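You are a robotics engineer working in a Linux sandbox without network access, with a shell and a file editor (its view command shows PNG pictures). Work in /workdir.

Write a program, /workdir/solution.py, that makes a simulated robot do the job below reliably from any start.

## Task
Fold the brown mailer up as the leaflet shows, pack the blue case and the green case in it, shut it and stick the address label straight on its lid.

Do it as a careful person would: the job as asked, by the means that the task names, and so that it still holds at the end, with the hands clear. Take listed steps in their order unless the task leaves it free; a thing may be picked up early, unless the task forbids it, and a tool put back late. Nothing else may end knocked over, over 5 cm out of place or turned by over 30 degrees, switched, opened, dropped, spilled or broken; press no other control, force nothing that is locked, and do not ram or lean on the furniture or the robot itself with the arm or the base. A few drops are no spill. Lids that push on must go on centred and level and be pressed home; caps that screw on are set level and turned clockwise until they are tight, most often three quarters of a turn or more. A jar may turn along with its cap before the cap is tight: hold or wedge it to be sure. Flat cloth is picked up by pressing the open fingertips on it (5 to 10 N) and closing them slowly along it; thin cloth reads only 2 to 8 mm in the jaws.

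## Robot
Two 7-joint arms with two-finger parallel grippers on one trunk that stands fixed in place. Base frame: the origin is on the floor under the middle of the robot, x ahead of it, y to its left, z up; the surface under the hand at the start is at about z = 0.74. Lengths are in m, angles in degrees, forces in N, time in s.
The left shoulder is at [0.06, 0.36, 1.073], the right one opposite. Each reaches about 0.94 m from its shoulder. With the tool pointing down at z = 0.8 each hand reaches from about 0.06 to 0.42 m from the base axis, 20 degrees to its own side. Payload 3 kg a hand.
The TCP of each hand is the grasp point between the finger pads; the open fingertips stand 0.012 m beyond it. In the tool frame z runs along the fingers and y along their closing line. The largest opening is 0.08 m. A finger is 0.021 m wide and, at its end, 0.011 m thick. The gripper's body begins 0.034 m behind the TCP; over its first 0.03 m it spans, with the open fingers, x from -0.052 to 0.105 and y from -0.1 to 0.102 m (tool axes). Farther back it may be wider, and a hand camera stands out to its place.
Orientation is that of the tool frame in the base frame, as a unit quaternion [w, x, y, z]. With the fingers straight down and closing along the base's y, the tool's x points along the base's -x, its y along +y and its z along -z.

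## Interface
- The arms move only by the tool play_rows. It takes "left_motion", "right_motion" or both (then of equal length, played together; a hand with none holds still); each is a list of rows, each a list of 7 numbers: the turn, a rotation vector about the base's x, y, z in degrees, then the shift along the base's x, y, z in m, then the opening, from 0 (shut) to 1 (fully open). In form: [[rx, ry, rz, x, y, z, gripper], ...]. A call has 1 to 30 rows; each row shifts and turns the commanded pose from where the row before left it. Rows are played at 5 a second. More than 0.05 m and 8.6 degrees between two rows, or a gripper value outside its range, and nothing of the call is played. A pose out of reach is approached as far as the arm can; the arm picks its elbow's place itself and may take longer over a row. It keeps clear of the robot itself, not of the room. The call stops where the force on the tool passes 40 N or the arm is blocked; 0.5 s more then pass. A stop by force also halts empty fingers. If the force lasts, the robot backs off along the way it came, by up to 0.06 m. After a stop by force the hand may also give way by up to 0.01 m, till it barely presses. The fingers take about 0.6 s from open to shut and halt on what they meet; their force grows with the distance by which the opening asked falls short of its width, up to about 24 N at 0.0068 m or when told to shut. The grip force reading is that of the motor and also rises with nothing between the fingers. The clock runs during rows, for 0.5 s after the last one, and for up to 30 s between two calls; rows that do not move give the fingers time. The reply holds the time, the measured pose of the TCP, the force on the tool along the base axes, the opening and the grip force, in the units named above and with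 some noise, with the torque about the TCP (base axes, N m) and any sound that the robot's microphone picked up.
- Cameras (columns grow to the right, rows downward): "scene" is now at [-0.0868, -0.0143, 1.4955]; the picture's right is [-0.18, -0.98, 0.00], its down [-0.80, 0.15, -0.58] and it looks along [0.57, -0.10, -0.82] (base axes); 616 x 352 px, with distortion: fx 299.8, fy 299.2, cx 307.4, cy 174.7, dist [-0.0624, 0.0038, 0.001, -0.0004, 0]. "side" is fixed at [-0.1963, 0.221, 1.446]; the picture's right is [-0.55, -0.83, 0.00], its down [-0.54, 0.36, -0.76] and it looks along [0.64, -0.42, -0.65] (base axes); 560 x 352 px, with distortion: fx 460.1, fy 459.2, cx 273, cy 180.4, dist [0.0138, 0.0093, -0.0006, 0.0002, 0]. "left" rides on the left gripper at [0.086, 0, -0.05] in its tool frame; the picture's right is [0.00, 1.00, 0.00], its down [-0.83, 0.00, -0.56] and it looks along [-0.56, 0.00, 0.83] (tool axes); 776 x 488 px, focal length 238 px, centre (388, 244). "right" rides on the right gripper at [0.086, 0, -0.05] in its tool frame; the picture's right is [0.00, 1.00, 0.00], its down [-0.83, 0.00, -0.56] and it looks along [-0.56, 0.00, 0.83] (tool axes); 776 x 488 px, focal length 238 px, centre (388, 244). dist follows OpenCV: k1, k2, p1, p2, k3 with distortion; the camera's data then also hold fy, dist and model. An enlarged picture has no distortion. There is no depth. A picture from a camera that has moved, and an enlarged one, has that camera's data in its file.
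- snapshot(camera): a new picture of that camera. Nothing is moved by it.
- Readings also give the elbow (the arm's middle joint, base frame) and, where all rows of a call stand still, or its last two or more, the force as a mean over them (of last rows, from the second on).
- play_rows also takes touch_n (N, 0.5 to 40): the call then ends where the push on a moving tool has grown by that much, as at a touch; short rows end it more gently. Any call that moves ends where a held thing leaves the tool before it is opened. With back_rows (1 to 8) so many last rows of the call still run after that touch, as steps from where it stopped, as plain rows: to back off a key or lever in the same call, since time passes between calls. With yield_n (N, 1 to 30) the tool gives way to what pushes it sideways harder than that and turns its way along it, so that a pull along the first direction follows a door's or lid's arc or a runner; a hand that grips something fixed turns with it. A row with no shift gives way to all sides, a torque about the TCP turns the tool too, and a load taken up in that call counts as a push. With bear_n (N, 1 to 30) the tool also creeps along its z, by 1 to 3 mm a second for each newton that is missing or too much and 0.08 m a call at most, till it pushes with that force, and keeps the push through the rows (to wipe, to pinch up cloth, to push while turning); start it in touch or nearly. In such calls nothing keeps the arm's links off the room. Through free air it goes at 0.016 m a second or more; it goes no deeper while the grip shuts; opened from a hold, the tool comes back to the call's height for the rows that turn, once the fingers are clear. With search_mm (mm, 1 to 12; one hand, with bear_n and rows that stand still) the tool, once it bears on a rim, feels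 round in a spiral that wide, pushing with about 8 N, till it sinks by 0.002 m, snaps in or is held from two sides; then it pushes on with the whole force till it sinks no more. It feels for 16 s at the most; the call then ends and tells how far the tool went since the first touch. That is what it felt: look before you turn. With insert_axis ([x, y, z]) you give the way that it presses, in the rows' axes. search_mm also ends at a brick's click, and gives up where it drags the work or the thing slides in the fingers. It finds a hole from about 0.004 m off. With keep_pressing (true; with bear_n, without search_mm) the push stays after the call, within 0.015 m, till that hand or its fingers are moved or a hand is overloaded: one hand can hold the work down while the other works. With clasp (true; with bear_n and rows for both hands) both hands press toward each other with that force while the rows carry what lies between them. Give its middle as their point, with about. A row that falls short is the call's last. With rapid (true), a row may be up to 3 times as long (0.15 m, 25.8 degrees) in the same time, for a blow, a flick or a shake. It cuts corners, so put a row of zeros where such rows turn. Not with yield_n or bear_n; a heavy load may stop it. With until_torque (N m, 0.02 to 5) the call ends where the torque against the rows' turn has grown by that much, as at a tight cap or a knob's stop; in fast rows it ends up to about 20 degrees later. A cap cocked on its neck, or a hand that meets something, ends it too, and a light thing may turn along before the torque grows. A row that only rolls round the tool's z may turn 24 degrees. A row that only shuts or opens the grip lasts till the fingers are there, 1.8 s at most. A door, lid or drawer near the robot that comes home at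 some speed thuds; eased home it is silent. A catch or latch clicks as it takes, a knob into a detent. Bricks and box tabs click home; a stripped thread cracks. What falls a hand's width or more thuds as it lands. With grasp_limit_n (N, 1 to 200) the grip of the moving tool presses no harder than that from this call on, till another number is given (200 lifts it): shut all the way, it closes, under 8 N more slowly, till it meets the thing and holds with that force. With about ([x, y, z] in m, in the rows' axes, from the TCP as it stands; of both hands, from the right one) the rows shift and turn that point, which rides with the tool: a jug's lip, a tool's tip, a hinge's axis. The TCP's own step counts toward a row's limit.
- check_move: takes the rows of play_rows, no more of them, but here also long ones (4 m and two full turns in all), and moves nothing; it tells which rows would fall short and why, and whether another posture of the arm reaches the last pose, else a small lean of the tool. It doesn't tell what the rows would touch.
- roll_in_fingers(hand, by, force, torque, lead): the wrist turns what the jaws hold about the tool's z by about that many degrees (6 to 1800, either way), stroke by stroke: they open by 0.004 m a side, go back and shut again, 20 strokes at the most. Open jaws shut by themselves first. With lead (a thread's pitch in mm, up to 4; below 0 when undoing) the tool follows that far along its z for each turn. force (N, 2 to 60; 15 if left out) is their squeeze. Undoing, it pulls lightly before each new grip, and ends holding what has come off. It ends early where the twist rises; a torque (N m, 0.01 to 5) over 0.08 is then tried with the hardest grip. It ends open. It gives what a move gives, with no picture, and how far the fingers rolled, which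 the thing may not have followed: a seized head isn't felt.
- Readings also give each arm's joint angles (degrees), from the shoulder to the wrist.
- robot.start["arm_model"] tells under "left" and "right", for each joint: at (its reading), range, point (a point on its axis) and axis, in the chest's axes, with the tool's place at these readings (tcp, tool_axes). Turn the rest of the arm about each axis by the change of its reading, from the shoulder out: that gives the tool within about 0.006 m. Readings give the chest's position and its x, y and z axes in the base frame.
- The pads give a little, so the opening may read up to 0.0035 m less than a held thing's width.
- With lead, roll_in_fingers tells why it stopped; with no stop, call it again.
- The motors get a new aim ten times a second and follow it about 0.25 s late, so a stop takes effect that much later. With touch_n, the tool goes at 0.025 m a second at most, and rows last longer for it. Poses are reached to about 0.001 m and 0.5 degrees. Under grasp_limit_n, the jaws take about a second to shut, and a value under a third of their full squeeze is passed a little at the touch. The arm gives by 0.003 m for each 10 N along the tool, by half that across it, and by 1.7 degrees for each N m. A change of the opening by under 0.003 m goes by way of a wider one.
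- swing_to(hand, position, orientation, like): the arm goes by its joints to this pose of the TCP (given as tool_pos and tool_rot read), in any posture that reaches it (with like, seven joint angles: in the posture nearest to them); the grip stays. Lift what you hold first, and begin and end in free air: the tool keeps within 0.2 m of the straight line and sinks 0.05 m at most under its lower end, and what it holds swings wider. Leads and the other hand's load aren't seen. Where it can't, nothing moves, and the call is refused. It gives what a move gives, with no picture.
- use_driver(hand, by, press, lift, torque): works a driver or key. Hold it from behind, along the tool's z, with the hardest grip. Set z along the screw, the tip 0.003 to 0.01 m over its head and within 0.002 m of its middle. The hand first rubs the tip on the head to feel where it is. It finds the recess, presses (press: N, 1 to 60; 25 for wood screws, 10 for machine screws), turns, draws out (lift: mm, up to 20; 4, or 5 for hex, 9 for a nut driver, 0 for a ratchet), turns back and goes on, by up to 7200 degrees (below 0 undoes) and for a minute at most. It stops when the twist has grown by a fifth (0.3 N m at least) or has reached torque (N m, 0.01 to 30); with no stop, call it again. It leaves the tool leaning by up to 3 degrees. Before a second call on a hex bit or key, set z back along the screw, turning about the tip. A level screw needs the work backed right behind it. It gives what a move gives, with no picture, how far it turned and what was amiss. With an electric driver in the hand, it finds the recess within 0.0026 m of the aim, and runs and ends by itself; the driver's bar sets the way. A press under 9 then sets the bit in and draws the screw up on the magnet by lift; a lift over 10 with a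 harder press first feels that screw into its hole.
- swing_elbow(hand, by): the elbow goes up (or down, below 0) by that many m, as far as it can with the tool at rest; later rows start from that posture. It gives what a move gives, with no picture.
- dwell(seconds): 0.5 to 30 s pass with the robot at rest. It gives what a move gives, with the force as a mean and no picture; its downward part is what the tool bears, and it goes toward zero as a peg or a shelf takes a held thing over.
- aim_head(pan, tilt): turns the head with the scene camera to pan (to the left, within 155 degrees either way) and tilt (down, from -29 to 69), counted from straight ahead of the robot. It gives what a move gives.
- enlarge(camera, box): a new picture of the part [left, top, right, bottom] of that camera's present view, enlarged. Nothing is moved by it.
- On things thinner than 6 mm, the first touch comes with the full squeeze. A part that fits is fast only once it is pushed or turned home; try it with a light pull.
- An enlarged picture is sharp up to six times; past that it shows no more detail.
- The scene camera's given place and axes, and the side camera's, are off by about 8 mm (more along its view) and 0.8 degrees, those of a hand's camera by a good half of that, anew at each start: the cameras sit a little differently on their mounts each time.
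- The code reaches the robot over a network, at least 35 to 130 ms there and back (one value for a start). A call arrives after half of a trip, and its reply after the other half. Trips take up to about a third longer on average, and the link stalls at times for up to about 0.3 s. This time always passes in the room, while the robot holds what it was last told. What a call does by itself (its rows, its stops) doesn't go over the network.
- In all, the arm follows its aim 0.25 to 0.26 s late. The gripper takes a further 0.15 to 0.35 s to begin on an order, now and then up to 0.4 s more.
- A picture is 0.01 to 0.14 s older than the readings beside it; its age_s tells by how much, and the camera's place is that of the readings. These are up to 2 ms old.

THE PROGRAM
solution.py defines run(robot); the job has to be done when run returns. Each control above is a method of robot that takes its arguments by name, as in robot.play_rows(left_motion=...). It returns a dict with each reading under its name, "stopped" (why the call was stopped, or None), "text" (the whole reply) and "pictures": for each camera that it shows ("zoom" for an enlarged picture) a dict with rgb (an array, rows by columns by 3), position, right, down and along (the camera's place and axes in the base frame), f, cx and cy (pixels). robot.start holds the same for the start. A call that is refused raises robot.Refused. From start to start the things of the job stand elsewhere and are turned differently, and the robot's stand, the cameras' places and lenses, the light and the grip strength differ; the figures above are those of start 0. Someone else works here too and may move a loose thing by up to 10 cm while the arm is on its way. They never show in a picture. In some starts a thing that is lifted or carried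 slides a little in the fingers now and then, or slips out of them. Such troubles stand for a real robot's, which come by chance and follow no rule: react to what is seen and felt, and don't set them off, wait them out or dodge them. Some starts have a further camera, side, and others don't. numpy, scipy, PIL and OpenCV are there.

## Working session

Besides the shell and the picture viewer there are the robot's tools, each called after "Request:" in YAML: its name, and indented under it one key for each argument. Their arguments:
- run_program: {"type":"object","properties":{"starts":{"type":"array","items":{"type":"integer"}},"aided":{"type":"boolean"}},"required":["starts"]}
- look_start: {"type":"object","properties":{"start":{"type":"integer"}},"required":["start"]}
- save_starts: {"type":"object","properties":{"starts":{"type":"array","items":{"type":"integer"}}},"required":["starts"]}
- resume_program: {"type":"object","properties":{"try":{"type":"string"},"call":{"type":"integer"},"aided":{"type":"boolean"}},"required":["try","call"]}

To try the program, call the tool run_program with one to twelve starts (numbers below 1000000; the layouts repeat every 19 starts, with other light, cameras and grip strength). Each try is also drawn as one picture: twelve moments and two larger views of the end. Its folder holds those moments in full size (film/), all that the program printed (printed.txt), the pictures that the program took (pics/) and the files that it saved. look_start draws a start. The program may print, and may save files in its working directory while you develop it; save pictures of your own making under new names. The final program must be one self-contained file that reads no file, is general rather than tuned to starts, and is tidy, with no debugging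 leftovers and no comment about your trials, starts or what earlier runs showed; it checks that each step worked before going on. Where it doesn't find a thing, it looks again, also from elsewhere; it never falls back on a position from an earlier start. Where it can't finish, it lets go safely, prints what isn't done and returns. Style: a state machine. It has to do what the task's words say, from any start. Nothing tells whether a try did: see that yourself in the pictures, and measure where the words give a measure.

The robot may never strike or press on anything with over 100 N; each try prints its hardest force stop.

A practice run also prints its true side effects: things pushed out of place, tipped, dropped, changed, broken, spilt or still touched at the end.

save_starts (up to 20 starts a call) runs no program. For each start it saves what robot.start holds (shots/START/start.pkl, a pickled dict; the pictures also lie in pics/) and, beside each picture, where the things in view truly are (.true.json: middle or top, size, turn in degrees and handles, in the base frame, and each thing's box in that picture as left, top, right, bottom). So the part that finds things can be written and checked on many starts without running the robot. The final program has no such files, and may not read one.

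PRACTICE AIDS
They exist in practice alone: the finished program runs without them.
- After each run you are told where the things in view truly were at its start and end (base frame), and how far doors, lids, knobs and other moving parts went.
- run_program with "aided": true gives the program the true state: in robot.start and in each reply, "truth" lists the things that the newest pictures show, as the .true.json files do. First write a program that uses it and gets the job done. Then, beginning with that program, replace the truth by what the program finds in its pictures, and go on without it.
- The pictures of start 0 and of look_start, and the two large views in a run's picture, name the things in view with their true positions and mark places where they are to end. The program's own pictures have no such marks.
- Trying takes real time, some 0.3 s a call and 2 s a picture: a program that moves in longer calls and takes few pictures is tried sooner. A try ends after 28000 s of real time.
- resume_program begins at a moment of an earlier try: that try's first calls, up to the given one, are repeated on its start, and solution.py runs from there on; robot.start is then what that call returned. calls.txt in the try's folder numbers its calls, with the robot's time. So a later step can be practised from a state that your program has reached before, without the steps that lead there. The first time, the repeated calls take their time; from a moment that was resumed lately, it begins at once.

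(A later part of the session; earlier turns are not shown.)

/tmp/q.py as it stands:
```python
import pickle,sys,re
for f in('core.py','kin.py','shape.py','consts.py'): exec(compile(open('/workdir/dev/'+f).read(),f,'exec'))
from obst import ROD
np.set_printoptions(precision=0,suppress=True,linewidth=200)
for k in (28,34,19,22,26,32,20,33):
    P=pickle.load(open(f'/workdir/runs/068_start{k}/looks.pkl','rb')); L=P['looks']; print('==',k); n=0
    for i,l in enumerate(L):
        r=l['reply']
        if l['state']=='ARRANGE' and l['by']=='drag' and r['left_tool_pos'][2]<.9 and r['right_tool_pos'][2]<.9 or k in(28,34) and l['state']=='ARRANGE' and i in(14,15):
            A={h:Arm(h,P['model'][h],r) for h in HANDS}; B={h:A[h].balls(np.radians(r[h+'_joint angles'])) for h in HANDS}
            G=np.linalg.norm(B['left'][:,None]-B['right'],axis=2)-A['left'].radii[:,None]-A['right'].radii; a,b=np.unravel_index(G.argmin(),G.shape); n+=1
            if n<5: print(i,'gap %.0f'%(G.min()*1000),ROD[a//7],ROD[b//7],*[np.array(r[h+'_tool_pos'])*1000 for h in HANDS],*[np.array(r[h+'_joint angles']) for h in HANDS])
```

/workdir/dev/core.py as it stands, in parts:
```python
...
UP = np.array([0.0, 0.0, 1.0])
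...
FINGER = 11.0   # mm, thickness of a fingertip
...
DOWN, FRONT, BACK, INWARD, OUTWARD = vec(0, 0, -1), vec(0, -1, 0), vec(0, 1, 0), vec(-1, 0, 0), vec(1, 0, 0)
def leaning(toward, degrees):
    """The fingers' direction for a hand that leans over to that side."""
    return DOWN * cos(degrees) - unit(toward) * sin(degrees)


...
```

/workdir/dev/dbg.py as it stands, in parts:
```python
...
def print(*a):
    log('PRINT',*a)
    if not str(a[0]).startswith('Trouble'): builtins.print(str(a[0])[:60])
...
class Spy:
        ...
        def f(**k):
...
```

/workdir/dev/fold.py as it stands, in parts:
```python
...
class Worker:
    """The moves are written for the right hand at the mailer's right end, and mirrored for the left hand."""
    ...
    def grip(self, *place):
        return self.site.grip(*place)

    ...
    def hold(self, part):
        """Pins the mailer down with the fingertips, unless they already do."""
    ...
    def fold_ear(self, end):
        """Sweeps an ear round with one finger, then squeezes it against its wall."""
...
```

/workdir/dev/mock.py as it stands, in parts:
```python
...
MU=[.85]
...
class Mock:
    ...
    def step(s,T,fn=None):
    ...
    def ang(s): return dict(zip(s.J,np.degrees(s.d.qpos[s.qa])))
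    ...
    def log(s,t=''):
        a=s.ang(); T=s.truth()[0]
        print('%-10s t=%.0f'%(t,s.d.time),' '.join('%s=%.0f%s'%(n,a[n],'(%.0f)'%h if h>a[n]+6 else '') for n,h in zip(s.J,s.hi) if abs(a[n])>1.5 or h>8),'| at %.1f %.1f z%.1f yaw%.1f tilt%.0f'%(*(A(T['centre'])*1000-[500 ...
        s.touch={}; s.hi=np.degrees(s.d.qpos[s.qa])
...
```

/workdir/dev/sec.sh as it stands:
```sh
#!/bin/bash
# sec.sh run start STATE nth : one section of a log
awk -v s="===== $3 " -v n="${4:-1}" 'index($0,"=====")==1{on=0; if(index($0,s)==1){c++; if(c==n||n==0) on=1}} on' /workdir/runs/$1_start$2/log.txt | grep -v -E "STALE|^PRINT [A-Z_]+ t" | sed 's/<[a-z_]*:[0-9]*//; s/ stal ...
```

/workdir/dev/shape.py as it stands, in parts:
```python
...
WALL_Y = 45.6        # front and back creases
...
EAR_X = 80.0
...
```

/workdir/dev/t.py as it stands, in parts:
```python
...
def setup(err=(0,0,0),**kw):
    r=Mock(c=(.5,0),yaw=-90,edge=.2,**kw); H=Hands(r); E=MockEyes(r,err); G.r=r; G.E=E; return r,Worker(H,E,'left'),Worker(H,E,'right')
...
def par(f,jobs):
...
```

```bash
cd /workdir/dev; sed -i '1i import sys; sys.path.insert(0,"/workdir/dev")' /tmp/q.py; python /tmp/q.py; ./sec.sh 068 25 RIGHT_EARS 0 200 | grep -v -E "rise|swing" | sed 's/cpu[0-9.]* //' | head -60
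```

```text
== 28
14 gap 30 l7 bulge [ 357.  -26. 1028.] [ 492. -198. 1073.] [ 30.  -8.  22. 134.   4.  54. -40.] [  5. -15.  14. 135.   4.  60. -73.]
15 gap 30 l6 bulge [ 356.  -24. 1028.] [ 490. -196. 1071.] [ 30.  -8.  22. 134.   4.  54. -40.] [  6. -15.  14. 135.   4.  60. -73.]
== 34
14 gap 333 bulge bulge [ 430.  341. 1023.] [ 482. -178.  844.] [ -9. -29.  12. 154.   7.  54. -48.] [ 16.  11.   7. 145.  -3.  24. -65.]
15 gap 296 bulge bulge [ 430.  341. 1023.] [ 442. -110.  842.] [ -9. -29.  12. 154.   7.  54. -48.] [ 24.  11.   8. 146.  -4.  24. -54.]
== 19
16 gap 45 l6 bulge [358.  28. 846.] [ 495. -133.  846.] [ 23.  10.  24. 148. -10.  24. -35.] [  9.  15.  18. 139. -10.  27. -55.]
17 gap 72 bulge l6 [449.  60. 842.] [ 316. -101.  842.] [ 13.  16.  23. 139. -14.  27. -42.] [ 21.  -1.  24. 163.   1.  18. -45.]
18 gap 52 l6 bulge [337.  43. 845.] [ 466. -122.  847.] [ 18.   7.  29. 152.  -9.  22. -35.] [ 13.  12.  16. 143.  -8.  25. -54.]
19 gap 80 bulge l6 [456.  59. 842.] [ 325. -108.  843.] [  9.  18.  26. 138. -17.  28. -41.] [ 22.  -0.  21. 162.  -0.  18. -46.]
== 22
14 gap 51 l6 bulge [399.  78. 846.] [539. -81. 847.] [ 13.   9.  25. 149. -10.  23. -43.] [ 14.  22.  16. 126. -11.  32. -52.]
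15 gap 61 bulge l6 [497.  83. 842.] [357. -77. 844.] [ 10.  19.  20. 134. -14.  29. -48.] [ 21.   5.  22. 154.  -5.  21. -42.]
16 gap 53 l6 bulge [371.  75. 846.] [504. -85. 844.] [ 14.   7.  27. 152.  -8.  22. -42.] [ 15.  19.  16. 133. -10.  29. -51.]
17 gap 80 bulge l6 [495.  93. 844.] [374. -87. 845.] [  6.  18.  24. 135. -15.  29. -47.] [ 19.   6.  21. 153.  -6.  21. -45.]
== 26
22 gap 65 bulge l6 [562.   0. 845.] [ 426. -161.  846.] [ 21.  31.  15. 112. -13.  38. -46.] [ 14.   6.  14. 153.  -4.  21. -59.]
23 gap 31 l6 bulge [417.  -6. 844.] [ 553. -165.  840.] [ 28.  18.  17. 135. -11.  28. -36.] [  7.  20.  13. 131.  -9.  29. -62.]
24 gap 67 bulge l6 [548.  -3. 845.] [ 416. -164.  845.] [ 23.  30.  14. 114. -12.  37. -46.] [  9.   4.  18. 155.  -4.  21. -58.]
25 gap 84 l6 bulge [460.  16. 845.] [ 514. -187.  847.] [ 23.  19.  17. 132. -11.  30. -42.] [  1.  14.  18. 140. -10.  27. -62.]
== 32
14 gap 49 bulge l6 [665.  -4. 847.] [ 530. -165.  846.] [ 21.  44.  12.  88. -11.  49. -52.] [  7.  17.  15. 136.  -9.  28. -61.]
15 gap 25 l6 bulge [523.  -5. 842.] [ 658. -166.  844.] [ 23.  28.  15. 118. -12.  36. -43.] [  5.  33.  14. 109. -12.  39. -64.]
16 gap 66 bulge l6 [653.  -3. 845.] [ 519. -164.  846.] [ 10.  45.  26.  91. -24.  50. -45.] [  5.  16.  17. 137. -10.  27. -60.]
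17 gap 86 bulge bulge [614.  15. 842.] [ 564. -184.  844.] [  8.  38.  26. 103. -24.  44. -43.] [  1.  20.  17. 131. -12.  30. -63.]
== 20
18 gap 30 l6 bulge [479.   7. 847.] [ 617. -153.  847.] [ 24.  22.  16. 128. -11.  32. -42.] [  7.  27.  14. 118. -11.  36. -63.]
19 gap 51 bulge l6 [598.  53. 843.] [ 466. -107.  841.] [ 15.  32.  15. 112. -13.  38. -52.] [ 13.  14.  17. 142. -10.  25. -51.]
20 gap 33 l6 bulge [479.  33. 845.] [ 620. -125.  846.] [ 13.  21.  24. 131. -16.  31. -41.] [  9.  29.  14. 115. -11.  37. -60.]
21 gap 59 bulge l6 [599.  44. 842.] [ 467. -116.  844.] [ 10.  33.  21. 110. -18.  40. -48.] [ 12.  13.  18. 142. -10.  25. -52.]
== 33
16 gap 63 l6 bulge [364.  39. 848.] [ 465. -139.  846.] [ 19.   9.  26. 149. -10.  24. -36.] [  9.  11.  18. 145.  -8.  25. -55.]
17 gap 95 cam body [436.  55. 844.] [ 336. -130.  843.] [ 12.  15.  25. 140. -14.  27. -41.] [ 15.  -2.  25. 164.   2.  18. -52.]
18 gap 96 cam cam [396.  64. 845.] [ 418. -148.  841.] [ 12.  11.  27. 147. -12.  24. -40.] [ 10.   6.  20. 153.  -6.  21. -55.]
19 gap 96 cam cam [383.  93. 838.] [ 367. -119.  844.] [  7.   8.  30. 153. -11.  21. -42.] [ 14.   2.  24. 158.  -3.  20. -50.]
===== RIGHT_EARS call 285
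288 t395 approach:1038 R p[144 -7 53.9] F[0 0 0] w46.1
289 t396 fold_ear:1263 R p[146 -113 54.3] F[ 0 -1  0] w46.1
   look 37 #292 m0.97 @561 14 -89.0 fw=82 bw=78 lid=3 lfe=-13 lbe=-15 rfe=-12 rbe=-13
293 t398 fold_ear:1266 R p[125 -112 41.9] F[0 0 0] w46.1
294 t402 fold_ear:1267 R p[80 -65 39.8] F[1 0 0] w46.1
295 t404 fold_ear:1271 R p[80 -49 39.0] F[0 0 0] w6.5
296 t406 fold_ear:1272 R p[99 -40 40.6] F[0 0 0] w51.5
297 t408 fold_ear:1273 R p[147 -40 57.9] F[ 1  0 -1] w51.5
   look 38 #300 m0.98 @560 13 -89.6 fw=85 bw=76 lid=4 tuck=2 lfe=-13 lbe=-15 rfe=93 rbe=-13
301 t410 approach:1038 R p[146 5 54.0] F[ 0 -1  1] w45.4
302 t411 fold_ear:1263 R p[145 113 52.9] F[0 1 0] w45.4
   look 39 #305 m0.97 @560 13 -89.6 fw=85 bw=76 lid=5 lfe=-14 lbe=-15 rfe=93 rbe=-13
306 t413 fold_ear:1266 R p[125 112 41.9] F[ 1 -1  0] w45.4
307 t417 fold_ear:1267 R p[89 71 39.8] F[15  4  4] w45.3
PRINT Trouble folding the right ears in: the back ear is jammed
308 t420 draw_off:1053 R p[92 70 41.0] F[1 2 0] w53.1
309 t421 draw_off:1053 R p[126 65 58.4] F[0 1 0] w53.6
310 t423 draw_off:1053 R p[126 65 87.9] F[0 1 1] w53.6
===== RIGHT_EARS call 310
311 t424 approach:1038 R p[136 -0 51.1] F[0 0 0] w46.2
312 t425 fold_ear:1263 R p[137 106 52.7] F[1 1 1] w46.2
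   look 40 #315 m0.98/0.98 @556 15 -91.1 fw=83 bw=85 lid=6 lfe=-13 lbe=-15 rfe=69 rbe=16
316 t427 fold_ear:1266 R p[115 106 40.4] F[0 0 0] w46.2
317 t432 fold_ear:1267 R p[86 65 40.5] F[24  5  8] w45.4
PRINT Trouble folding the right ears in: the back ear is jammed
318 t433 draw_off:1053 R p[86 65 40.6] F[22  6  6] w53.0
319 t435 draw_off:1053 R p[119 60 58.2] F[1 0 0] w53.5
320 t436 draw_off:1053 R p[116 60 88.9] F[ 0  1 -1] w53.5
===== RIGHT_EARS call 320
321 t438 approach:1038 R p[130 -10 53.3] F[ 0  0 -1] w45.7
322 t439 fold_ear:1263 R p[130 -118 55.4] F[ 0 -1  1] w45.7
   look 41 #325 m0.94/0.97 @546 19 -94.8 fw=84 bw=86 lid=5 lfe=-14 lbe=-15 rfe=75 rbe=13 TRUE rfe:91.6
326 t441 fold_ear:1266 R p[109 -119 40.5] F[-1  1  0] w45.7
327 t445 fold_ear:1267 R p[64 -71 37.2] F[1 0 0] w46.1
328 t447 fold_ear:1271 R p[65 -54 38.8] F[-1  3  4] w7.4
329 t449 fold_ear:1272 R p[85 -46 39.4] F[ 0 -1  1] w52.0
330 t451 fold_ear:1273 R p[133 -46 58.0] F[0 1 0] w52.0
   look 42 #333 m0.95/0.95 @543 17 -96.3 fw=82 bw=71 lfe=-14 lbe=-16 rfe=92 rbe=-4 TRUE rfe:98.5
334 t453 approach:1038 R p[131 -3 53.2] F[ 1 -1  0] w45.9
335 t454 fold_ear:1263 R p[130 107 52.1] F[0 0 0] w45.9
   look 43 #338 m0.97 @542 17 -96.3 fw=81 bw=68 lid=3 lfe=-14 lbe=-14 rfe=93
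339 t456 fold_ear:1266 R p[113 107 40.1] F[6 1 4] w45.8
340 t460 fold_ear:1267 L p[-160 -0 19.3] F[-2  1  2] w67.7 q[  -2   34   20  127   54   22 -128] R p[92 61 40.5] F[-1  0  0] w46.1 q[ -5  44  22 116  89  48  26] right joints allow a turn about the to
PRINT Trouble folding the right ears in: the right hand was stopped: stopped in row 19 (left hand): the force on the tool passed its limit at 40 N 
341 t461 draw_off:1053 R p[93 61 40.7] F[-1  1  0] w54.0 stops so far: 1, the hardest at 40 N
342 t463 draw_off:1053 R p[140 62 61.2] F[0 1 0] w54.0 stops so far: 1, the hardest at 40 N
343 t465 draw_off:1053 R p[138 62 92.6] F[0 0 0] w54.0 stops so far: 1, the hardest at 40 N
===== RIGHT_EARS call 343
```

```bash
cd /workdir/dev; for r in 067 068; do for d in /workdir/data/$r/*; do echo "$(basename $d) $(awk '/^=====/{on=($2=="RIGHT_EARS")} on&&/^   look/{s=$0; match(s,/fw=[0-9]+ bw=[0-9]+/); w=substr(s,RSTART,RLENGTH)} on&&/fold_ear:/{s=$0; if(match(s,/p\[[-0-9]+ -?[4-7][0-9] [34][0-9.]+\] F\[[-0-9 ]+\] w4[56]/)) printf "%s %s | ", w, substr(s,RSTART,RLENGTH-4)}' $d/log.txt | sed 's/  */ /g; s/\[ /[/g' | cut -c1-250)"; done; done
```

```text
067_start11 fw=83 bw=82 p[80 -64 38.9] F[2 -1 2] | fw=83 bw=76 p[79 65 41.3] F[1 -1 0] | 
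067_start12 fw=84 bw=80 p[82 -65 39.6] F[1 0 0] | fw=84 bw=76 p[81 65 39.8] F[2 -1 0] | 
067_start13 fw=83 bw=82 p[80 -65 39.1] F[1 0 0] | fw=84 bw=76 p[82 65 41.2] F[2 0 1] | 
067_start14 fw=82 bw=79 p[81 -65 40.6] F[2 0 0] | fw=82 bw=77 p[82 65 38.6] F[2 0 0] | 
067_start16 fw=83 bw=79 p[81 -66 39.8] F[1 0 1] | fw=85 bw=77 p[82 64 39.2] F[3 0 1] | 
067_start19 fw=83 bw=81 p[82 -66 38.7] F[2 1 0] | fw=84 bw=77 p[83 64 40.8] F[2 -1 0] | 
067_start2 fw=82 bw=83 p[82 -64 39.2] F[2 0 0] | fw=84 bw=77 p[81 64 38.9] F[1 0 0] | 
067_start23 fw=82 bw=80 p[82 -66 39.3] F[1 1 0] | fw=84 bw=78 p[145 51 49.5] F[0 0 0] | fw=84 bw=78 p[147 65 49.3] F[0 -1 0] | fw=84 bw=78 p[79 62 40.2] F[0 0 -1] | 
067_start25 fw=84 bw=77 p[80 -66 39.7] F[2 1 0] | fw=85 bw=77 p[80 66 40.4] F[1 -1 0] | 
067_start28 fw=83 bw=79 p[82 -65 39.0] F[1 -1 1] | fw=83 bw=77 p[80 62 39.1] F[1 -1 0] | 
067_start5 fw=83 bw=79 p[82 -65 40.6] F[2 -1 1] | fw=84 bw=78 p[82 64 38.6] F[2 0 0] | 
067_start8 fw=83 bw=80 p[81 -66 39.5] F[2 0 1] | fw=84 bw=76 p[80 66 39.0] F[1 -1 0] | 
068_start19 fw=83 bw=81 p[80 -65 39.2] F[0 1 1] | fw=84 bw=77 p[80 65 38.5] F[1 -1 0] | 
068_start20 fw=83 bw=81 p[81 -65 38.5] F[1 0 0] | fw=84 bw=76 p[80 65 39.2] F[0 0 0] | 
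068_start22 fw=83 bw=81 p[85 -64 40.0] F[12 -1 2] | fw=83 bw=80 p[80 -66 39.9] F[1 0 0] | fw=84 bw=76 p[81 65 40.8] F[2 -1 0] | 
068_start24 fw=83 bw=82 p[81 -65 39.6] F[1 1 0] | fw=84 bw=77 p[80 65 40.9] F[2 -1 0] | 
068_start25 fw=82 bw=78 p[80 -65 39.8] F[1 0 0] | fw=85 bw=76 p[89 71 39.8] F[15 4 4] | fw=83 bw=85 p[86 65 40.5] F[24 5 8] | fw=84 bw=86 p[64 -71 37.2] F[1 0 0] | fw=81 bw=68 p[92 61 40.5] F[-1 0 0] | 
068_start26 fw=83 bw=81 p[79 -65 40.2] F[1 0 0] | fw=84 bw=76 p[80 65 39.1] F[2 -1 1] | 
068_start28 
068_start32 fw=83 bw=80 p[80 -67 40.0] F[1 -1 1] | fw=83 bw=76 p[81 64 39.5] F[2 0 0] | 
068_start33 fw=83 bw=78 p[88 -63 41.0] F[16 -1 4] | fw=83 bw=78 p[71 -68 36.9] F[0 0 0] | fw=80 bw=73 p[86 69 41.1] F[18 3 4] | fw=81 bw=84 p[74 61 38.3] F[6 0 2] | 
068_start34 
068_start35 fw=83 bw=80 p[82 -64 41.1] F[2 0 0] | fw=84 bw=76 p[81 64 40.0] F[1 0 0] | 
068_start4 fw=82 bw=79 p[81 -66 39.4] F[2 0 1] | fw=84 bw=85 p[83 65 37.8] F[26 4 5] | fw=82 bw=84 p[81 -66 39.0] F[0 0 1] | fw=82 bw=69 p[81 64 40.1] F[1 0 0] | 
```

```bash
cd /workdir/dev; cat > t11.py <<'EOF'
from t import *
import mock,t
def ear(far,dx,end,wall=80,dy=0,sweep=None,z=35):
    mock.MU[0]=.9
    def at_ear(self,end,x,y,width,inner=False):
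        return self.grip((EAR_X+x,end*(WALL_Y+6+y),z),leaning(OUTWARD,np.interp(x,[-11,26],[67.5,far])),UP,width,FRONT*end,inner*(width+FINGER)/2)
    if far: Worker.at_ear=at_ear
    if sweep: t.SWEEP=sweep
    r,L,R=setup((dx,dy,0),sets=dict(fw=wall+4,bw=wall+4,lid=4,rfe=92 if end>0 else -13,rbe=-13,lbe=-13,lfe=-13),dahl=0)
    with contextlib.redirect_stdout(io.StringIO()): L.hold('flap'); r.log('held')
    try: R.fold_ear(end)
    except Trouble as e: print('TROUBLE',e,end=' ')
    r.step(.5); a=r.ang(); n='rbe' if end>0 else 'rfe'; w='bw' if end>0 else 'fw'; i=r.J.index
    print('%s=%.0f(%.0f) %s=%.0f(%.0f)'%(n,a[n],r.hi[i(n)],w,a[w],r.hi[i(w)]),' '.join('%s:%.0f'%kv for kv in r.touch.items() if kv[1]>.15 and kv[0][0]=='R'))
if __name__=='__main__': par(ear,eval(sys.argv[1]))
EOF
timeout 570 python t11.py "[(f,dx,-1) for f in (60,67.5) for dx in (3,5,7,9)]" | paste - -; grep -n "ear" sight.py | head
```

```text
(60, 3, -1)	rfe=83(147) fw=80(89) Rfin-rfe:4 Rpad-rfe:9 Rpad-fw:11
(60, 5, -1)	rfe=77(140) fw=79(88) Rfin-rfe:5 Rpad-fw:10 Rpad-rfe:8
(60, 7, -1)	rfe=69(129) fw=79(88) Rfin-rfe:5 Rpad-fw:10 Rpad-rfe:9
(60, 9, -1)	rfe=62(119) fw=84(92) Rfin-rfe:7 Rpad-fw:10 Rpad-rfe:2
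(67.5, 3, -1)	rfe=83(148) fw=80(89) Rfin-rfe:4 Rpad-rfe:9 Rpad-fw:11
(67.5, 5, -1)	rfe=77(139) fw=79(88) Rfin-rfe:5 Rpad-fw:10 Rpad-rfe:8
(67.5, 7, -1)	rfe=69(129) fw=79(87) Rfin-rfe:6 Rpad-fw:10 Rpad-rfe:9
(67.5, 9, -1)	rfe=58(113) fw=83(93) Rfin-rfe:9 Rpad-fw:11 Rpad-rfe:0
78:    ear = [(EAR_X, 49), (121, 49), (121, 86), (97, 101.5), (EAR_X, 101.5)]
80:        for name, parent, outline in (("front ear", "front wall", [(x, -y) for x, y in ear]), ("back ear", "back wall", ear),
222:    """Fits models to pictures, and learns from the fits how each camera sits on its mount."""
266:    def learn(self, fit):
270:def search(views, xs, ys, yaws, inside, outside=None):
```

```bash
cd /workdir/dev; grep -h "passed its limit" /workdir/runs/068_start*/log.txt | grep -v PRINT | sed -E 's/ q\[[^]]*\]//g; s/(right|left) joints allow[^]]*\]//g' | cut -c1-210; ./sec.sh 068 26 CLEAR 0 170 | sed -E 's/ q\[[^]]*\]//g; s/cpu[0-9.]* //' | grep -v -E "rise:|swing:" | head -50; sed -n '/^class Model/,/^def mailer_model/p;/^def slab/,/^def [a-z]*[^b](/p' sight.py | head -90
```

```text
67 t98 drag:1601<arrange:1818 L p[32 621 282.9] F[0 0 0] w80.1 R p[20 55 15.5] F[1 1 1] w14.0  stops so far: 1, the hardest at 40 N stopped in row 22 (right hand): the force on the tool passed its limit at 40 N
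90 t121 drag:1601<arrange:1818 L p[224 473 281.7] F[ 0  0 -1] w79.6 R p[55 114 14.8] F[-1  0  7] w14.1  stops so far: 1, the hardest at 40 N stopped in row 19 (right hand): the force on the tool passed its limi
102 t160 drag:1601<arrange:1822 L p[92 93 15.5] F[0 0 1] w0.1 R p[-88 -18 15.6] F[1 0 2] w14.0   stops so far: 1, the hardest at 40 N stopped in row 24 (right hand): the force on the tool passed its limit at 40
340 t460 fold_ear:1267<fold_ears:1883 L p[-160 -0 19.3] F[-2  1  2] w67.7 R p[92 61 40.5] F[-1  0  0] w46.1  stops so far: 1, the hardest at 40 N stopped in row 19 (left hand): the force on the tool passed its 
46 t71 carry:1354<take_case:1351 L p[247 60 28.1] F[2 2 4] w0.2 R p[-193 320 361.7] F[1 0 2] w80.3  stops so far: 1, the hardest at 40 N stopped in row 2 (left hand): the force on the tool passed its limit at 4
146 t215 drag:1601<arrange:1822 L p[64 -48 14.8] F[ 0 -1  1] w0.0 R p[-72 111 16.1] F[0 0 1] w11.0   stops so far: 2, the hardest at 40 N stopped in row 11 (right hand): the force on the tool passed its limit a
99 t142 drag:1601<arrange:1822 L p[-67 -53 14.5] F[0 1 1] w0.0 R p[59 113 15.7] F[1 0 0] w6.0   stops so far: 1, the hardest at 40 N stopped in row 21 (right hand): the force on the tool passed its limit at 40 
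367 t536 draw:1107<make_room:1834 L p[-118 -3 14.4] F[-1 -2  2] w54.4 R p[379 -55 282.7] F[0 0 0] w79.5  stops so far: 1, the hardest at 40 N stopped in row 19 (left hand): the force on the tool passed its limi
===== CLEAR call 7
   find_case 1 #9 m0.71 ('green',) [567.  116.3] 93.3 err [ 1.  -3.7] -0.7 z8 tilt0
   find_case 2 #13 m0.85 ('green',) [566.5 117.7] 93.3 err [ 0.5 -2.3] -0.7 z8 tilt0
14 t34 take_case:1345 L p[236 110 252.1] F[0 0 0] w72.0
   find_case 3 #16 m0.83 ('green',) [565.5 118.3] 93.3 err [-0.5 -1.7] -0.7 z8 tilt0
17 t35 take_case:1346 L p[238 111 121.3] F[0 0 0] w72.0
   find_case 4 #19 m0.88 ('green',) [565.5 119.2] 93.3 err [-0.5 -0.8] -0.7 z8 tilt0
20 t37 take_case:1348 L p[239 110 42.5] F[0 1 0] w72.0
21 t38 take_case:1349 L p[237 110 15.9] F[1 1 0] w72.0
22 t40 take_case:1350 L p[237 110 15.8] F[0 1 0] w51.4
23 t41 carry:1354 L p[237 111 42.3] F[ 0 -1 -1] w51.4
24 t43 carry:1354 L p[277 -26 40.8] F[ 1 -1  0] w0.0 R p[-192 321 282.0] F[0 1 0] w80.3 left joints allow a 
PRINT Trouble clearing the cases off the work place: the left hand was stopped: stopped in row 8 (left hand): the held thing left the tool
25 t44 draw_off:1053 L p[277 -25 42.0] F[ 1  0 -1] w8.4
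26 t46 draw_off:1053 L p[276 -25 91.8] F[-1  0  0] w8.4
27 t48 draw_off:1053 L p[275 -26 122.6] F[-1  0  0] w8.4
28 t49 draw_off:1053 R p[-193 321 282.2] F[0 1 1] w80.3
29 t50 draw_off:1053 R p[-194 322 331.7] F[0 1 0] w80.3
30 t52 draw_off:1053 R p[-193 320 362.1] F[0 0 0] w80.3
===== CLEAR call 30
   find_case 5 #32 m0.82 ('green',) [609.  139.8] 91.5 err [-1.  -1.2] -0.5 z8 tilt0
   find_case 6 #36 m0.83 ('green',) [609.9 139.1] 91.6 err [-0.1 -1.9] -0.4 z8 tilt0
37 t60 take_case:1345 L p[250 63 252.4] F[ 0 -1  0] w71.9
   find_case 7 #39 m0.83 ('green',) [611.2 139.1] 91.7 err [ 1.2 -1.9] -0.3 z8 tilt0
40 t62 take_case:1346 L p[252 61 122.7] F[-1  1  0] w71.9
   find_case 8 #42 m0.82 ('green',) [610.4 139.4] 91.8 err [ 0.4 -1.6] -0.2 z8 tilt0
43 t63 take_case:1348 L p[251 64 44.4] F[0 0 0] w71.9
44 t64 take_case:1349 L p[251 62 26.7] F[ 6  4 27] w72.9
45 t70 take_case:1350 L p[249 61 28.0] F[ 1  2 27] w28.4
46 t71 carry:1354 L p[247 60 28.1] F[2 2 4] w0.2 R p[-193 320 361.7] F[1 0 2] w80.3 left joints allow a turn
PRINT Trouble clearing the cases off the work place: the left hand was stopped: stopped in row 2 (left hand): the force on the tool passed its limit at 40 N 
47 t73 draw_off:1053 L p[247 59 28.1] F[-1  1  4] w8.5 stops so far: 1, the hardest at 40 N
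48 t76 draw_off:1053 L p[247 61 77.9] F[-1  0 -1] w8.4 stops so far: 1, the hardest at 40 N
49 t77 draw_off:1053 L p[249 60 108.1] F[ 0 -1  0] w8.4 stops so far: 1, the hardest at 40 N
50 t78 draw_off:1053 R p[-193 320 361.7] F[-1  0  0] w80.3 stops so far: 1, the hardest at 40 N
51 t80 draw_off:1053 R p[-194 320 412.5] F[ 0 -1  0] w80.3 stops so far: 1, the hardest at 40 N
52 t81 draw_off:1053 R p[-193 320 442.9] F[0 0 0] w80.3 stops so far: 1, the hardest at 40 N
===== CLEAR call 52
   find_case 9 #54 m0.81 ('green',) [594.5 183.5] 90.9 err [ 1.5 -1.5] -0.1 z8 tilt0
   find_case 10 #58 m0.82 ('green',) [593.5 182.3] 90.8 err [ 0.5 -2.7] -0.2 z8 tilt0
59 t89 take_case:1345 L p[295 73 251.7] F[ 0 -1 -1] w72.3 stops so far: 1, the hardest at 40 N
   find_case 11 #61 m0.83 ('green',) [593.7 183.2] 90.8 err [ 0.7 -1.8] -0.2 z8 tilt0
62 t91 take_case:1346 L p[297 71 122.3] F[ 0  1 -1] w72.3 stops so far: 1, the hardest at 40 N
   find_case 12 #64 m0.82 ('green',) [592.6 183.3] 90.8 err [-0.4 -1.7] -0.2 z8 tilt0
65 t93 take_case:1348 L p[297 72 41.8] F[-1  0  0] w72.3 stops so far: 1, the hardest at 40 N
66 t94 take_case:1349 L p[296 72 14.6] F[0 0 1] w72.3 stops so far: 1, the hardest at 40 N
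67 t96 take_case:1350 L p[298 72 13.9] F[0 0 0] w51.5 stops so far: 1, the hardest at 40 N
68 t97 carry:1354 L p[296 73 41.0] F[ 0  1 -1] w51.5 stops so far: 1, the hardest at 40 N
69 t99 carry:1354 L p[282 -40 28.2] F[-1  0 -1] w51.5 stops so far: 1, the hardest at 40 N
70 t100 park_case:1363 L p[283 -38 14.6] F[0 0 0] w51.5 stops so far: 1, the hardest at 40 N
class Model:
    """Convex panels joined by creases. Its state is x, y, yaw and the angle of each crease.

    A panel is given by its name, its parent's name, the way that it points, its crease's distance that way and its outline.
    """

    def __init__(self, panels, low, high, spacing):
        self.names = [name for name, *_ in panels]
        self.parents = [self.names.index(parent or name) for name, parent, *_ in panels]
        self.axes = np.array([np.cross(outward, UP) if parent else UP for _, parent, outward, *_ in panels])
        self.pivots = np.array([outward * distance + UP * HINGE_Z for _, _, outward, distance, _ in panels])
        self.carried = np.eye(len(panels), dtype=bool)
        for panel, parent in enumerate(self.parents):
            self.carried[panel] |= self.carried[parent]
        self.corners = [np.array([(x, y, z) for z in (low, high) for x, y in outline]) for *_, outline in panels]
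        edges = []
        for panel, corners in enumerate(self.corners):
            for face in np.split(corners, 2):
                for a, b in zip(face, np.roll(face, 1, axis=0)):
                    count = int(np.ceil(np.linalg.norm(b - a) / 5))
                    edges += [(panel, *a + (b - a) * (step + 0.5) / count, *unit(b - a)) for step in range(count)]
        self.edges = np.array(edges)
        grid = block(np.arange(-15, 16) * spacing, np.arange(-15, 17) * spacing, [high])
        within = np.array([[cv2.pointPolygonTest(np.float32(outline), at[:2], True) for *_, outline in panels] for at in grid])
        depth = within.max(1) / spacing
        self.faces, self.surround = np.column_stack([within.argmax(1), grid])[depth > 0.1], grid[(depth < -0.6) & (depth > -1.6)]

    def frames(self, state):
        turns, shifts = [], []
        for parent, pivot, step in zip(self.parents, self.pivots, Rotation.from_rotvec(self.axes * state[2:, None], degrees=True).as_matrix()):
            R, t = (turns[parent], shifts[parent]) if turns else (np.eye(3), vec(*state[:2], 0))
            turns.append(R @ step)
            shifts.append(t + R @ (pivot - step @ pivot))
        return np.array(turns), np.array(shifts)

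    def solids(self, state):
        return [corners @ R.T + t for corners, R, t in zip(self.corners, *self.frames(state))]

    def surface(self, state):
        turns, shifts = self.frames(state)
        panel = self.faces[:, 0].astype(int)
        return np.einsum("nij,nj->ni", turns[panel], self.faces[:, 1:]) + shifts[panel]

    def outline(self, state):
        """Points on the panels' edges, the edges' directions, and how the points move with the state."""
        turns, shifts = self.frames(state)
        panel = self.edges[:, 0].astype(int)
        points = np.einsum("nij,nj->ni", turns[panel], self.edges[:, 1:4]) + shifts[panel]
        levers = points[:, None] - (np.einsum("nij,nj->ni", turns, self.pivots) + shifts)
        swings = np.radians(np.cross(np.einsum("nij,nj->ni", turns, self.axes), levers)) * self.carried[panel, :, None]
        return (points, np.einsum("nij,nj->ni", turns[panel], self.edges[:, 4:]),
                np.concatenate([np.broadcast_to(np.eye(3)[:2], (len(points), 2, 3)), swings], axis=1))


def mailer_model():
def slab(length, width, low, high):
    return Model([("slab", None, BACK, 0, oblong(-length / 2, length / 2, -width / 2, width / 2))], low, high, width / 7)


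def robot_solids(hands, camera):
    """Convex solids that cover both arms with some room to spare, but for the camera itself."""
    ball = block(*[(-1, 0, 1)] * 3)
    ball = np.array([1.08 * unit(way) for way in ball if way.any()])
    solids = []
    for hand, arm in hands.arms.items():
        pose, half = hands.measured(hand), hands.width(hand) / 2
        parts = [block((-24, 24), (-106, 106), (-33, -112)), block((-55, 0), (-45, 45), (-44, -86))]
        if hand != camera:
            parts += [block((0, 92), (-14, 14), (-72, -112)), block((76, 116), (-22, 22), (-48, -90))]
        for side in (-1, 1):
            tip, knee, root = (block((-13, 13), side * (half + vec(*ys)), [z]) for ys, z in (((-3, 15), 15), ((-3, 17), -6), ((-3, 30), -23)))
            parts += [np.vstack([tip, knee]), np.vstack([knee, root, root - UP * 14])]
        solids += [on_table(pose.p) + part @ pose.R.T for part in parts]
        centres = on_table(arm.balls(hands.joints(hand))).reshape(-1, 7, 3)
        solids += [np.vstack([rod[0] + ball * (radius + 10), rod[-1] + ball * (radius + 10)]) for rod, radius in zip(centres[:-2], arm.radii[::7] / MM)][:None if hand != camera else -2]
    return solids


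class View:
    """One picture. `shade` is above zero where it shows the colour that is looked for, and `evidence` tells how surely."""

    NEAR = 4.0

    def __init__(self, camera, picture, error, robot):
        self.camera, self.picture = camera, picture
        self.rgb = cv2.GaussianBlur(picture["rgb"].astype(np.float32), (0, 0), 0.8)
        self.f, self.centre = picture["f"], vec(picture["cx"], picture["cy"]) - 0.5
        if "dist" in picture:
            self.rgb = cv2.undistort(self.rgb, np.array([[self.f, 0, self.centre[0]], [0, self.f, self.centre[1]], UP]), vec(*picture["dist"]))
        self.size = np.array(self.rgb.shape[1::-1])
```

```bash
cd /workdir/dev; ls -la; wc -l *.py; cat mk.sh; cat e50.py
```

```text
total 384
drwxr-xr-x 6 agent agent  4096 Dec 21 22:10 .
drwxr-xr-x 8 agent agent  4096 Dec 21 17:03 ..
-rw-r--r-- 1 agent agent   729 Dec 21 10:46 c1.py
-rw-r--r-- 1 agent agent  1943 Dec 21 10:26 clear.py
-rw-r--r-- 1 agent agent  1980 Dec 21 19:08 consts.py
-rw-r--r-- 1 agent agent  9982 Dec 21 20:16 core.py
-rw-r--r-- 1 agent agent  1205 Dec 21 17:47 data.py
-rw-r--r-- 1 agent agent  6751 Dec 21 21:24 dbg.py
-rw-r--r-- 1 agent agent  3258 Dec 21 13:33 e32.py
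-rw-r--r-- 1 agent agent  4192 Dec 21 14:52 e40.py
-rw-r--r-- 1 agent agent  1283 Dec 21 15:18 e41.py
-rw-r--r-- 1 agent agent   697 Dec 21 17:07 e42.py
-rw-r--r-- 1 agent agent   152 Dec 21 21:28 e50.py
-rw-r--r-- 1 agent agent   362 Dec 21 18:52 ed.py
-rw-r--r-- 1 agent agent 12994 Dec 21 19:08 eyes.py
-rw-r--r-- 1 agent agent 33837 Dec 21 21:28 fold.py
-rw-r--r-- 1 agent agent   621 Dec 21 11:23 g.py
-rw-r--r-- 1 agent agent 16413 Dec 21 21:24 job.py
-rw-r--r-- 1 agent agent  6494 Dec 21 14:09 kin.py
-rw-r--r-- 1 agent agent   830 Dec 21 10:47 lay.py
-rw-r--r-- 1 agent agent  5190 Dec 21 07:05 lib.py
-rw-r--r-- 1 agent agent  1255 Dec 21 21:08 lk.py
-rw-r--r-- 1 agent agent   354 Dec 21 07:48 m.py
-rwxr-xr-x 1 agent agent   427 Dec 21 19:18 mk.sh
-rw-r--r-- 1 agent agent   587 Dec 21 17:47 mo.py
-rw-r--r-- 1 agent agent 15596 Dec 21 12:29 mock.py
-rw-r--r-- 1 agent agent  1215 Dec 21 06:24 mont.py
-rw-r--r-- 1 agent agent  1628 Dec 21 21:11 obst.py
-rw-r--r-- 1 agent agent  1605 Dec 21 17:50 off.py
drwxr-xr-x 2 agent agent  4096 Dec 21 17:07 old
drwxr-xr-x 2 agent agent  4096 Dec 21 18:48 old65
drwxr-xr-x 2 agent agent  4096 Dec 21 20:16 old66
-rw-r--r-- 1 agent agent  1138 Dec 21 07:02 ortho.py
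drwxr-xr-x 2 agent agent  4096 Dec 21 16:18 p
-rw-r--r-- 1 agent agent  4447 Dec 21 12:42 pipe.py
-rwxr-xr-x 1 agent agent   110 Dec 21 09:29 pr.sh
-rw-r--r-- 1 agent agent  1074 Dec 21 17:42 pv.py
-rw-r--r-- 1 agent agent  3432 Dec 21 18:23 rp.py
-rw-r--r-- 1 agent agent   701 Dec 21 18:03 rs.py
-rwxr-xr-x 1 agent agent   384 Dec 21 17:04 sec.sh
-rw-r--r-- 1 agent agent  1338 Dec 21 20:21 shape.py
-rw-r--r-- 1 agent agent 15448 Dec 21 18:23 sight.py
-rw-r--r-- 1 agent agent   897 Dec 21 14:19 smoke.py
-rw-r--r-- 1 agent agent   920 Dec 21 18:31 st1.py
-rw-r--r-- 1 agent agent  6470 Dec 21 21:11 stub.py
-rwxr-xr-x 1 agent agent   388 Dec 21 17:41 sum.sh
-rw-r--r-- 1 agent agent  2599 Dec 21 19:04 t.py
-rw-r--r-- 1 agent agent  1650 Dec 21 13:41 t1.py
-rw-r--r-- 1 agent agent  1611 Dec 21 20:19 t10.py
-rw-r--r-- 1 agent agent   939 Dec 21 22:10 t11.py
-rw-r--r-- 1 agent agent   812 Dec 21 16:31 t2.py
-rw-r--r-- 1 agent agent   871 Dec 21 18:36 t3.py
-rw-r--r-- 1 agent agent  1515 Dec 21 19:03 t4.py
-rw-r--r-- 1 agent agent   142 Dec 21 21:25 t5.py
-rw-r--r-- 1 agent agent   314 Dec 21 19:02 t6.py
-rw-r--r-- 1 agent agent   759 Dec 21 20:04 t7.py
-rw-r--r-- 1 agent agent   945 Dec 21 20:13 t8.py
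-rw-r--r-- 1 agent agent   823 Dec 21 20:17 t9.py
-rw-r--r-- 1 agent agent  1212 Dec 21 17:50 v1.py
-rw-r--r-- 1 agent agent   625 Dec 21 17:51 v2.py
-rw-r--r-- 1 agent agent   504 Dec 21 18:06 v3.py
-rw-r--r-- 1 agent agent  1190 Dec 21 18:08 v4.py
-rw-r--r-- 1 agent agent  1586 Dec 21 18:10 v5.py
-rw-r--r-- 1 agent agent   564 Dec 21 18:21 v6.py
-rw-r--r-- 1 agent agent  1210 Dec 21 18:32 v7.py
-rw-r--r-- 1 agent agent   947 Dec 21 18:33 v8.py
-rw-r--r-- 1 agent agent   871 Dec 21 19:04 v9.py
    12 c1.py
    29 clear.py
     2 consts.py
   251 core.py
    22 data.py
    87 dbg.py
    42 e32.py
    60 e40.py
    23 e41.py
    14 e42.py
     1 e50.py
     9 ed.py
   259 eyes.py
   659 fold.py
     8 g.py
   373 job.py
   117 kin.py
    15 lay.py
    90 lib.py
    15 lk.py
     7 m.py
    11 mo.py
   179 mock.py
    16 mont.py
    26 obst.py
    24 off.py
    20 ortho.py
    72 pipe.py
    12 pv.py
    52 rp.py
     9 rs.py
    41 shape.py
   280 sight.py
    15 smoke.py
    12 st1.py
   100 stub.py
    48 t.py
    19 t1.py
    22 t10.py
    15 t11.py
    10 t2.py
    12 t3.py
    24 t4.py
     5 t5.py
     8 t6.py
    15 t7.py
    16 t8.py
    16 t9.py
    18 v1.py
    12 v2.py
     9 v3.py
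    19 v4.py
    25 v5.py
    11 v6.py
    19 v7.py
    18 v8.py
    14 v9.py
  3319 total
#!/bin/bash
# mk.sh [extra.py] : debug build;  mk.sh final : tidy build
cd /workdir/dev
if [ "$1" = final ]; then cat core.py kin.py shape.py sight.py eyes.py fold.py job.py > ../solution.py
else cat core.py kin.py shape.py sight.py eyes.py fold.py job.py dbg.py consts.py "$@" > ../solution.py; fi
python -c "exec(compile(open('/workdir/solution.py').read(),'s','exec'))"; python -m pyflakes ../solution.py 2>/dev/null | head
D.PEEK={'raise_flap':'bw lid tuck row rwt riw low lwt liw','tip_lid':'bw lid tuck lid','tuck_in':'fw bw lid tuck llw rlw','press_lid':'fw bw lid tuck'}
```

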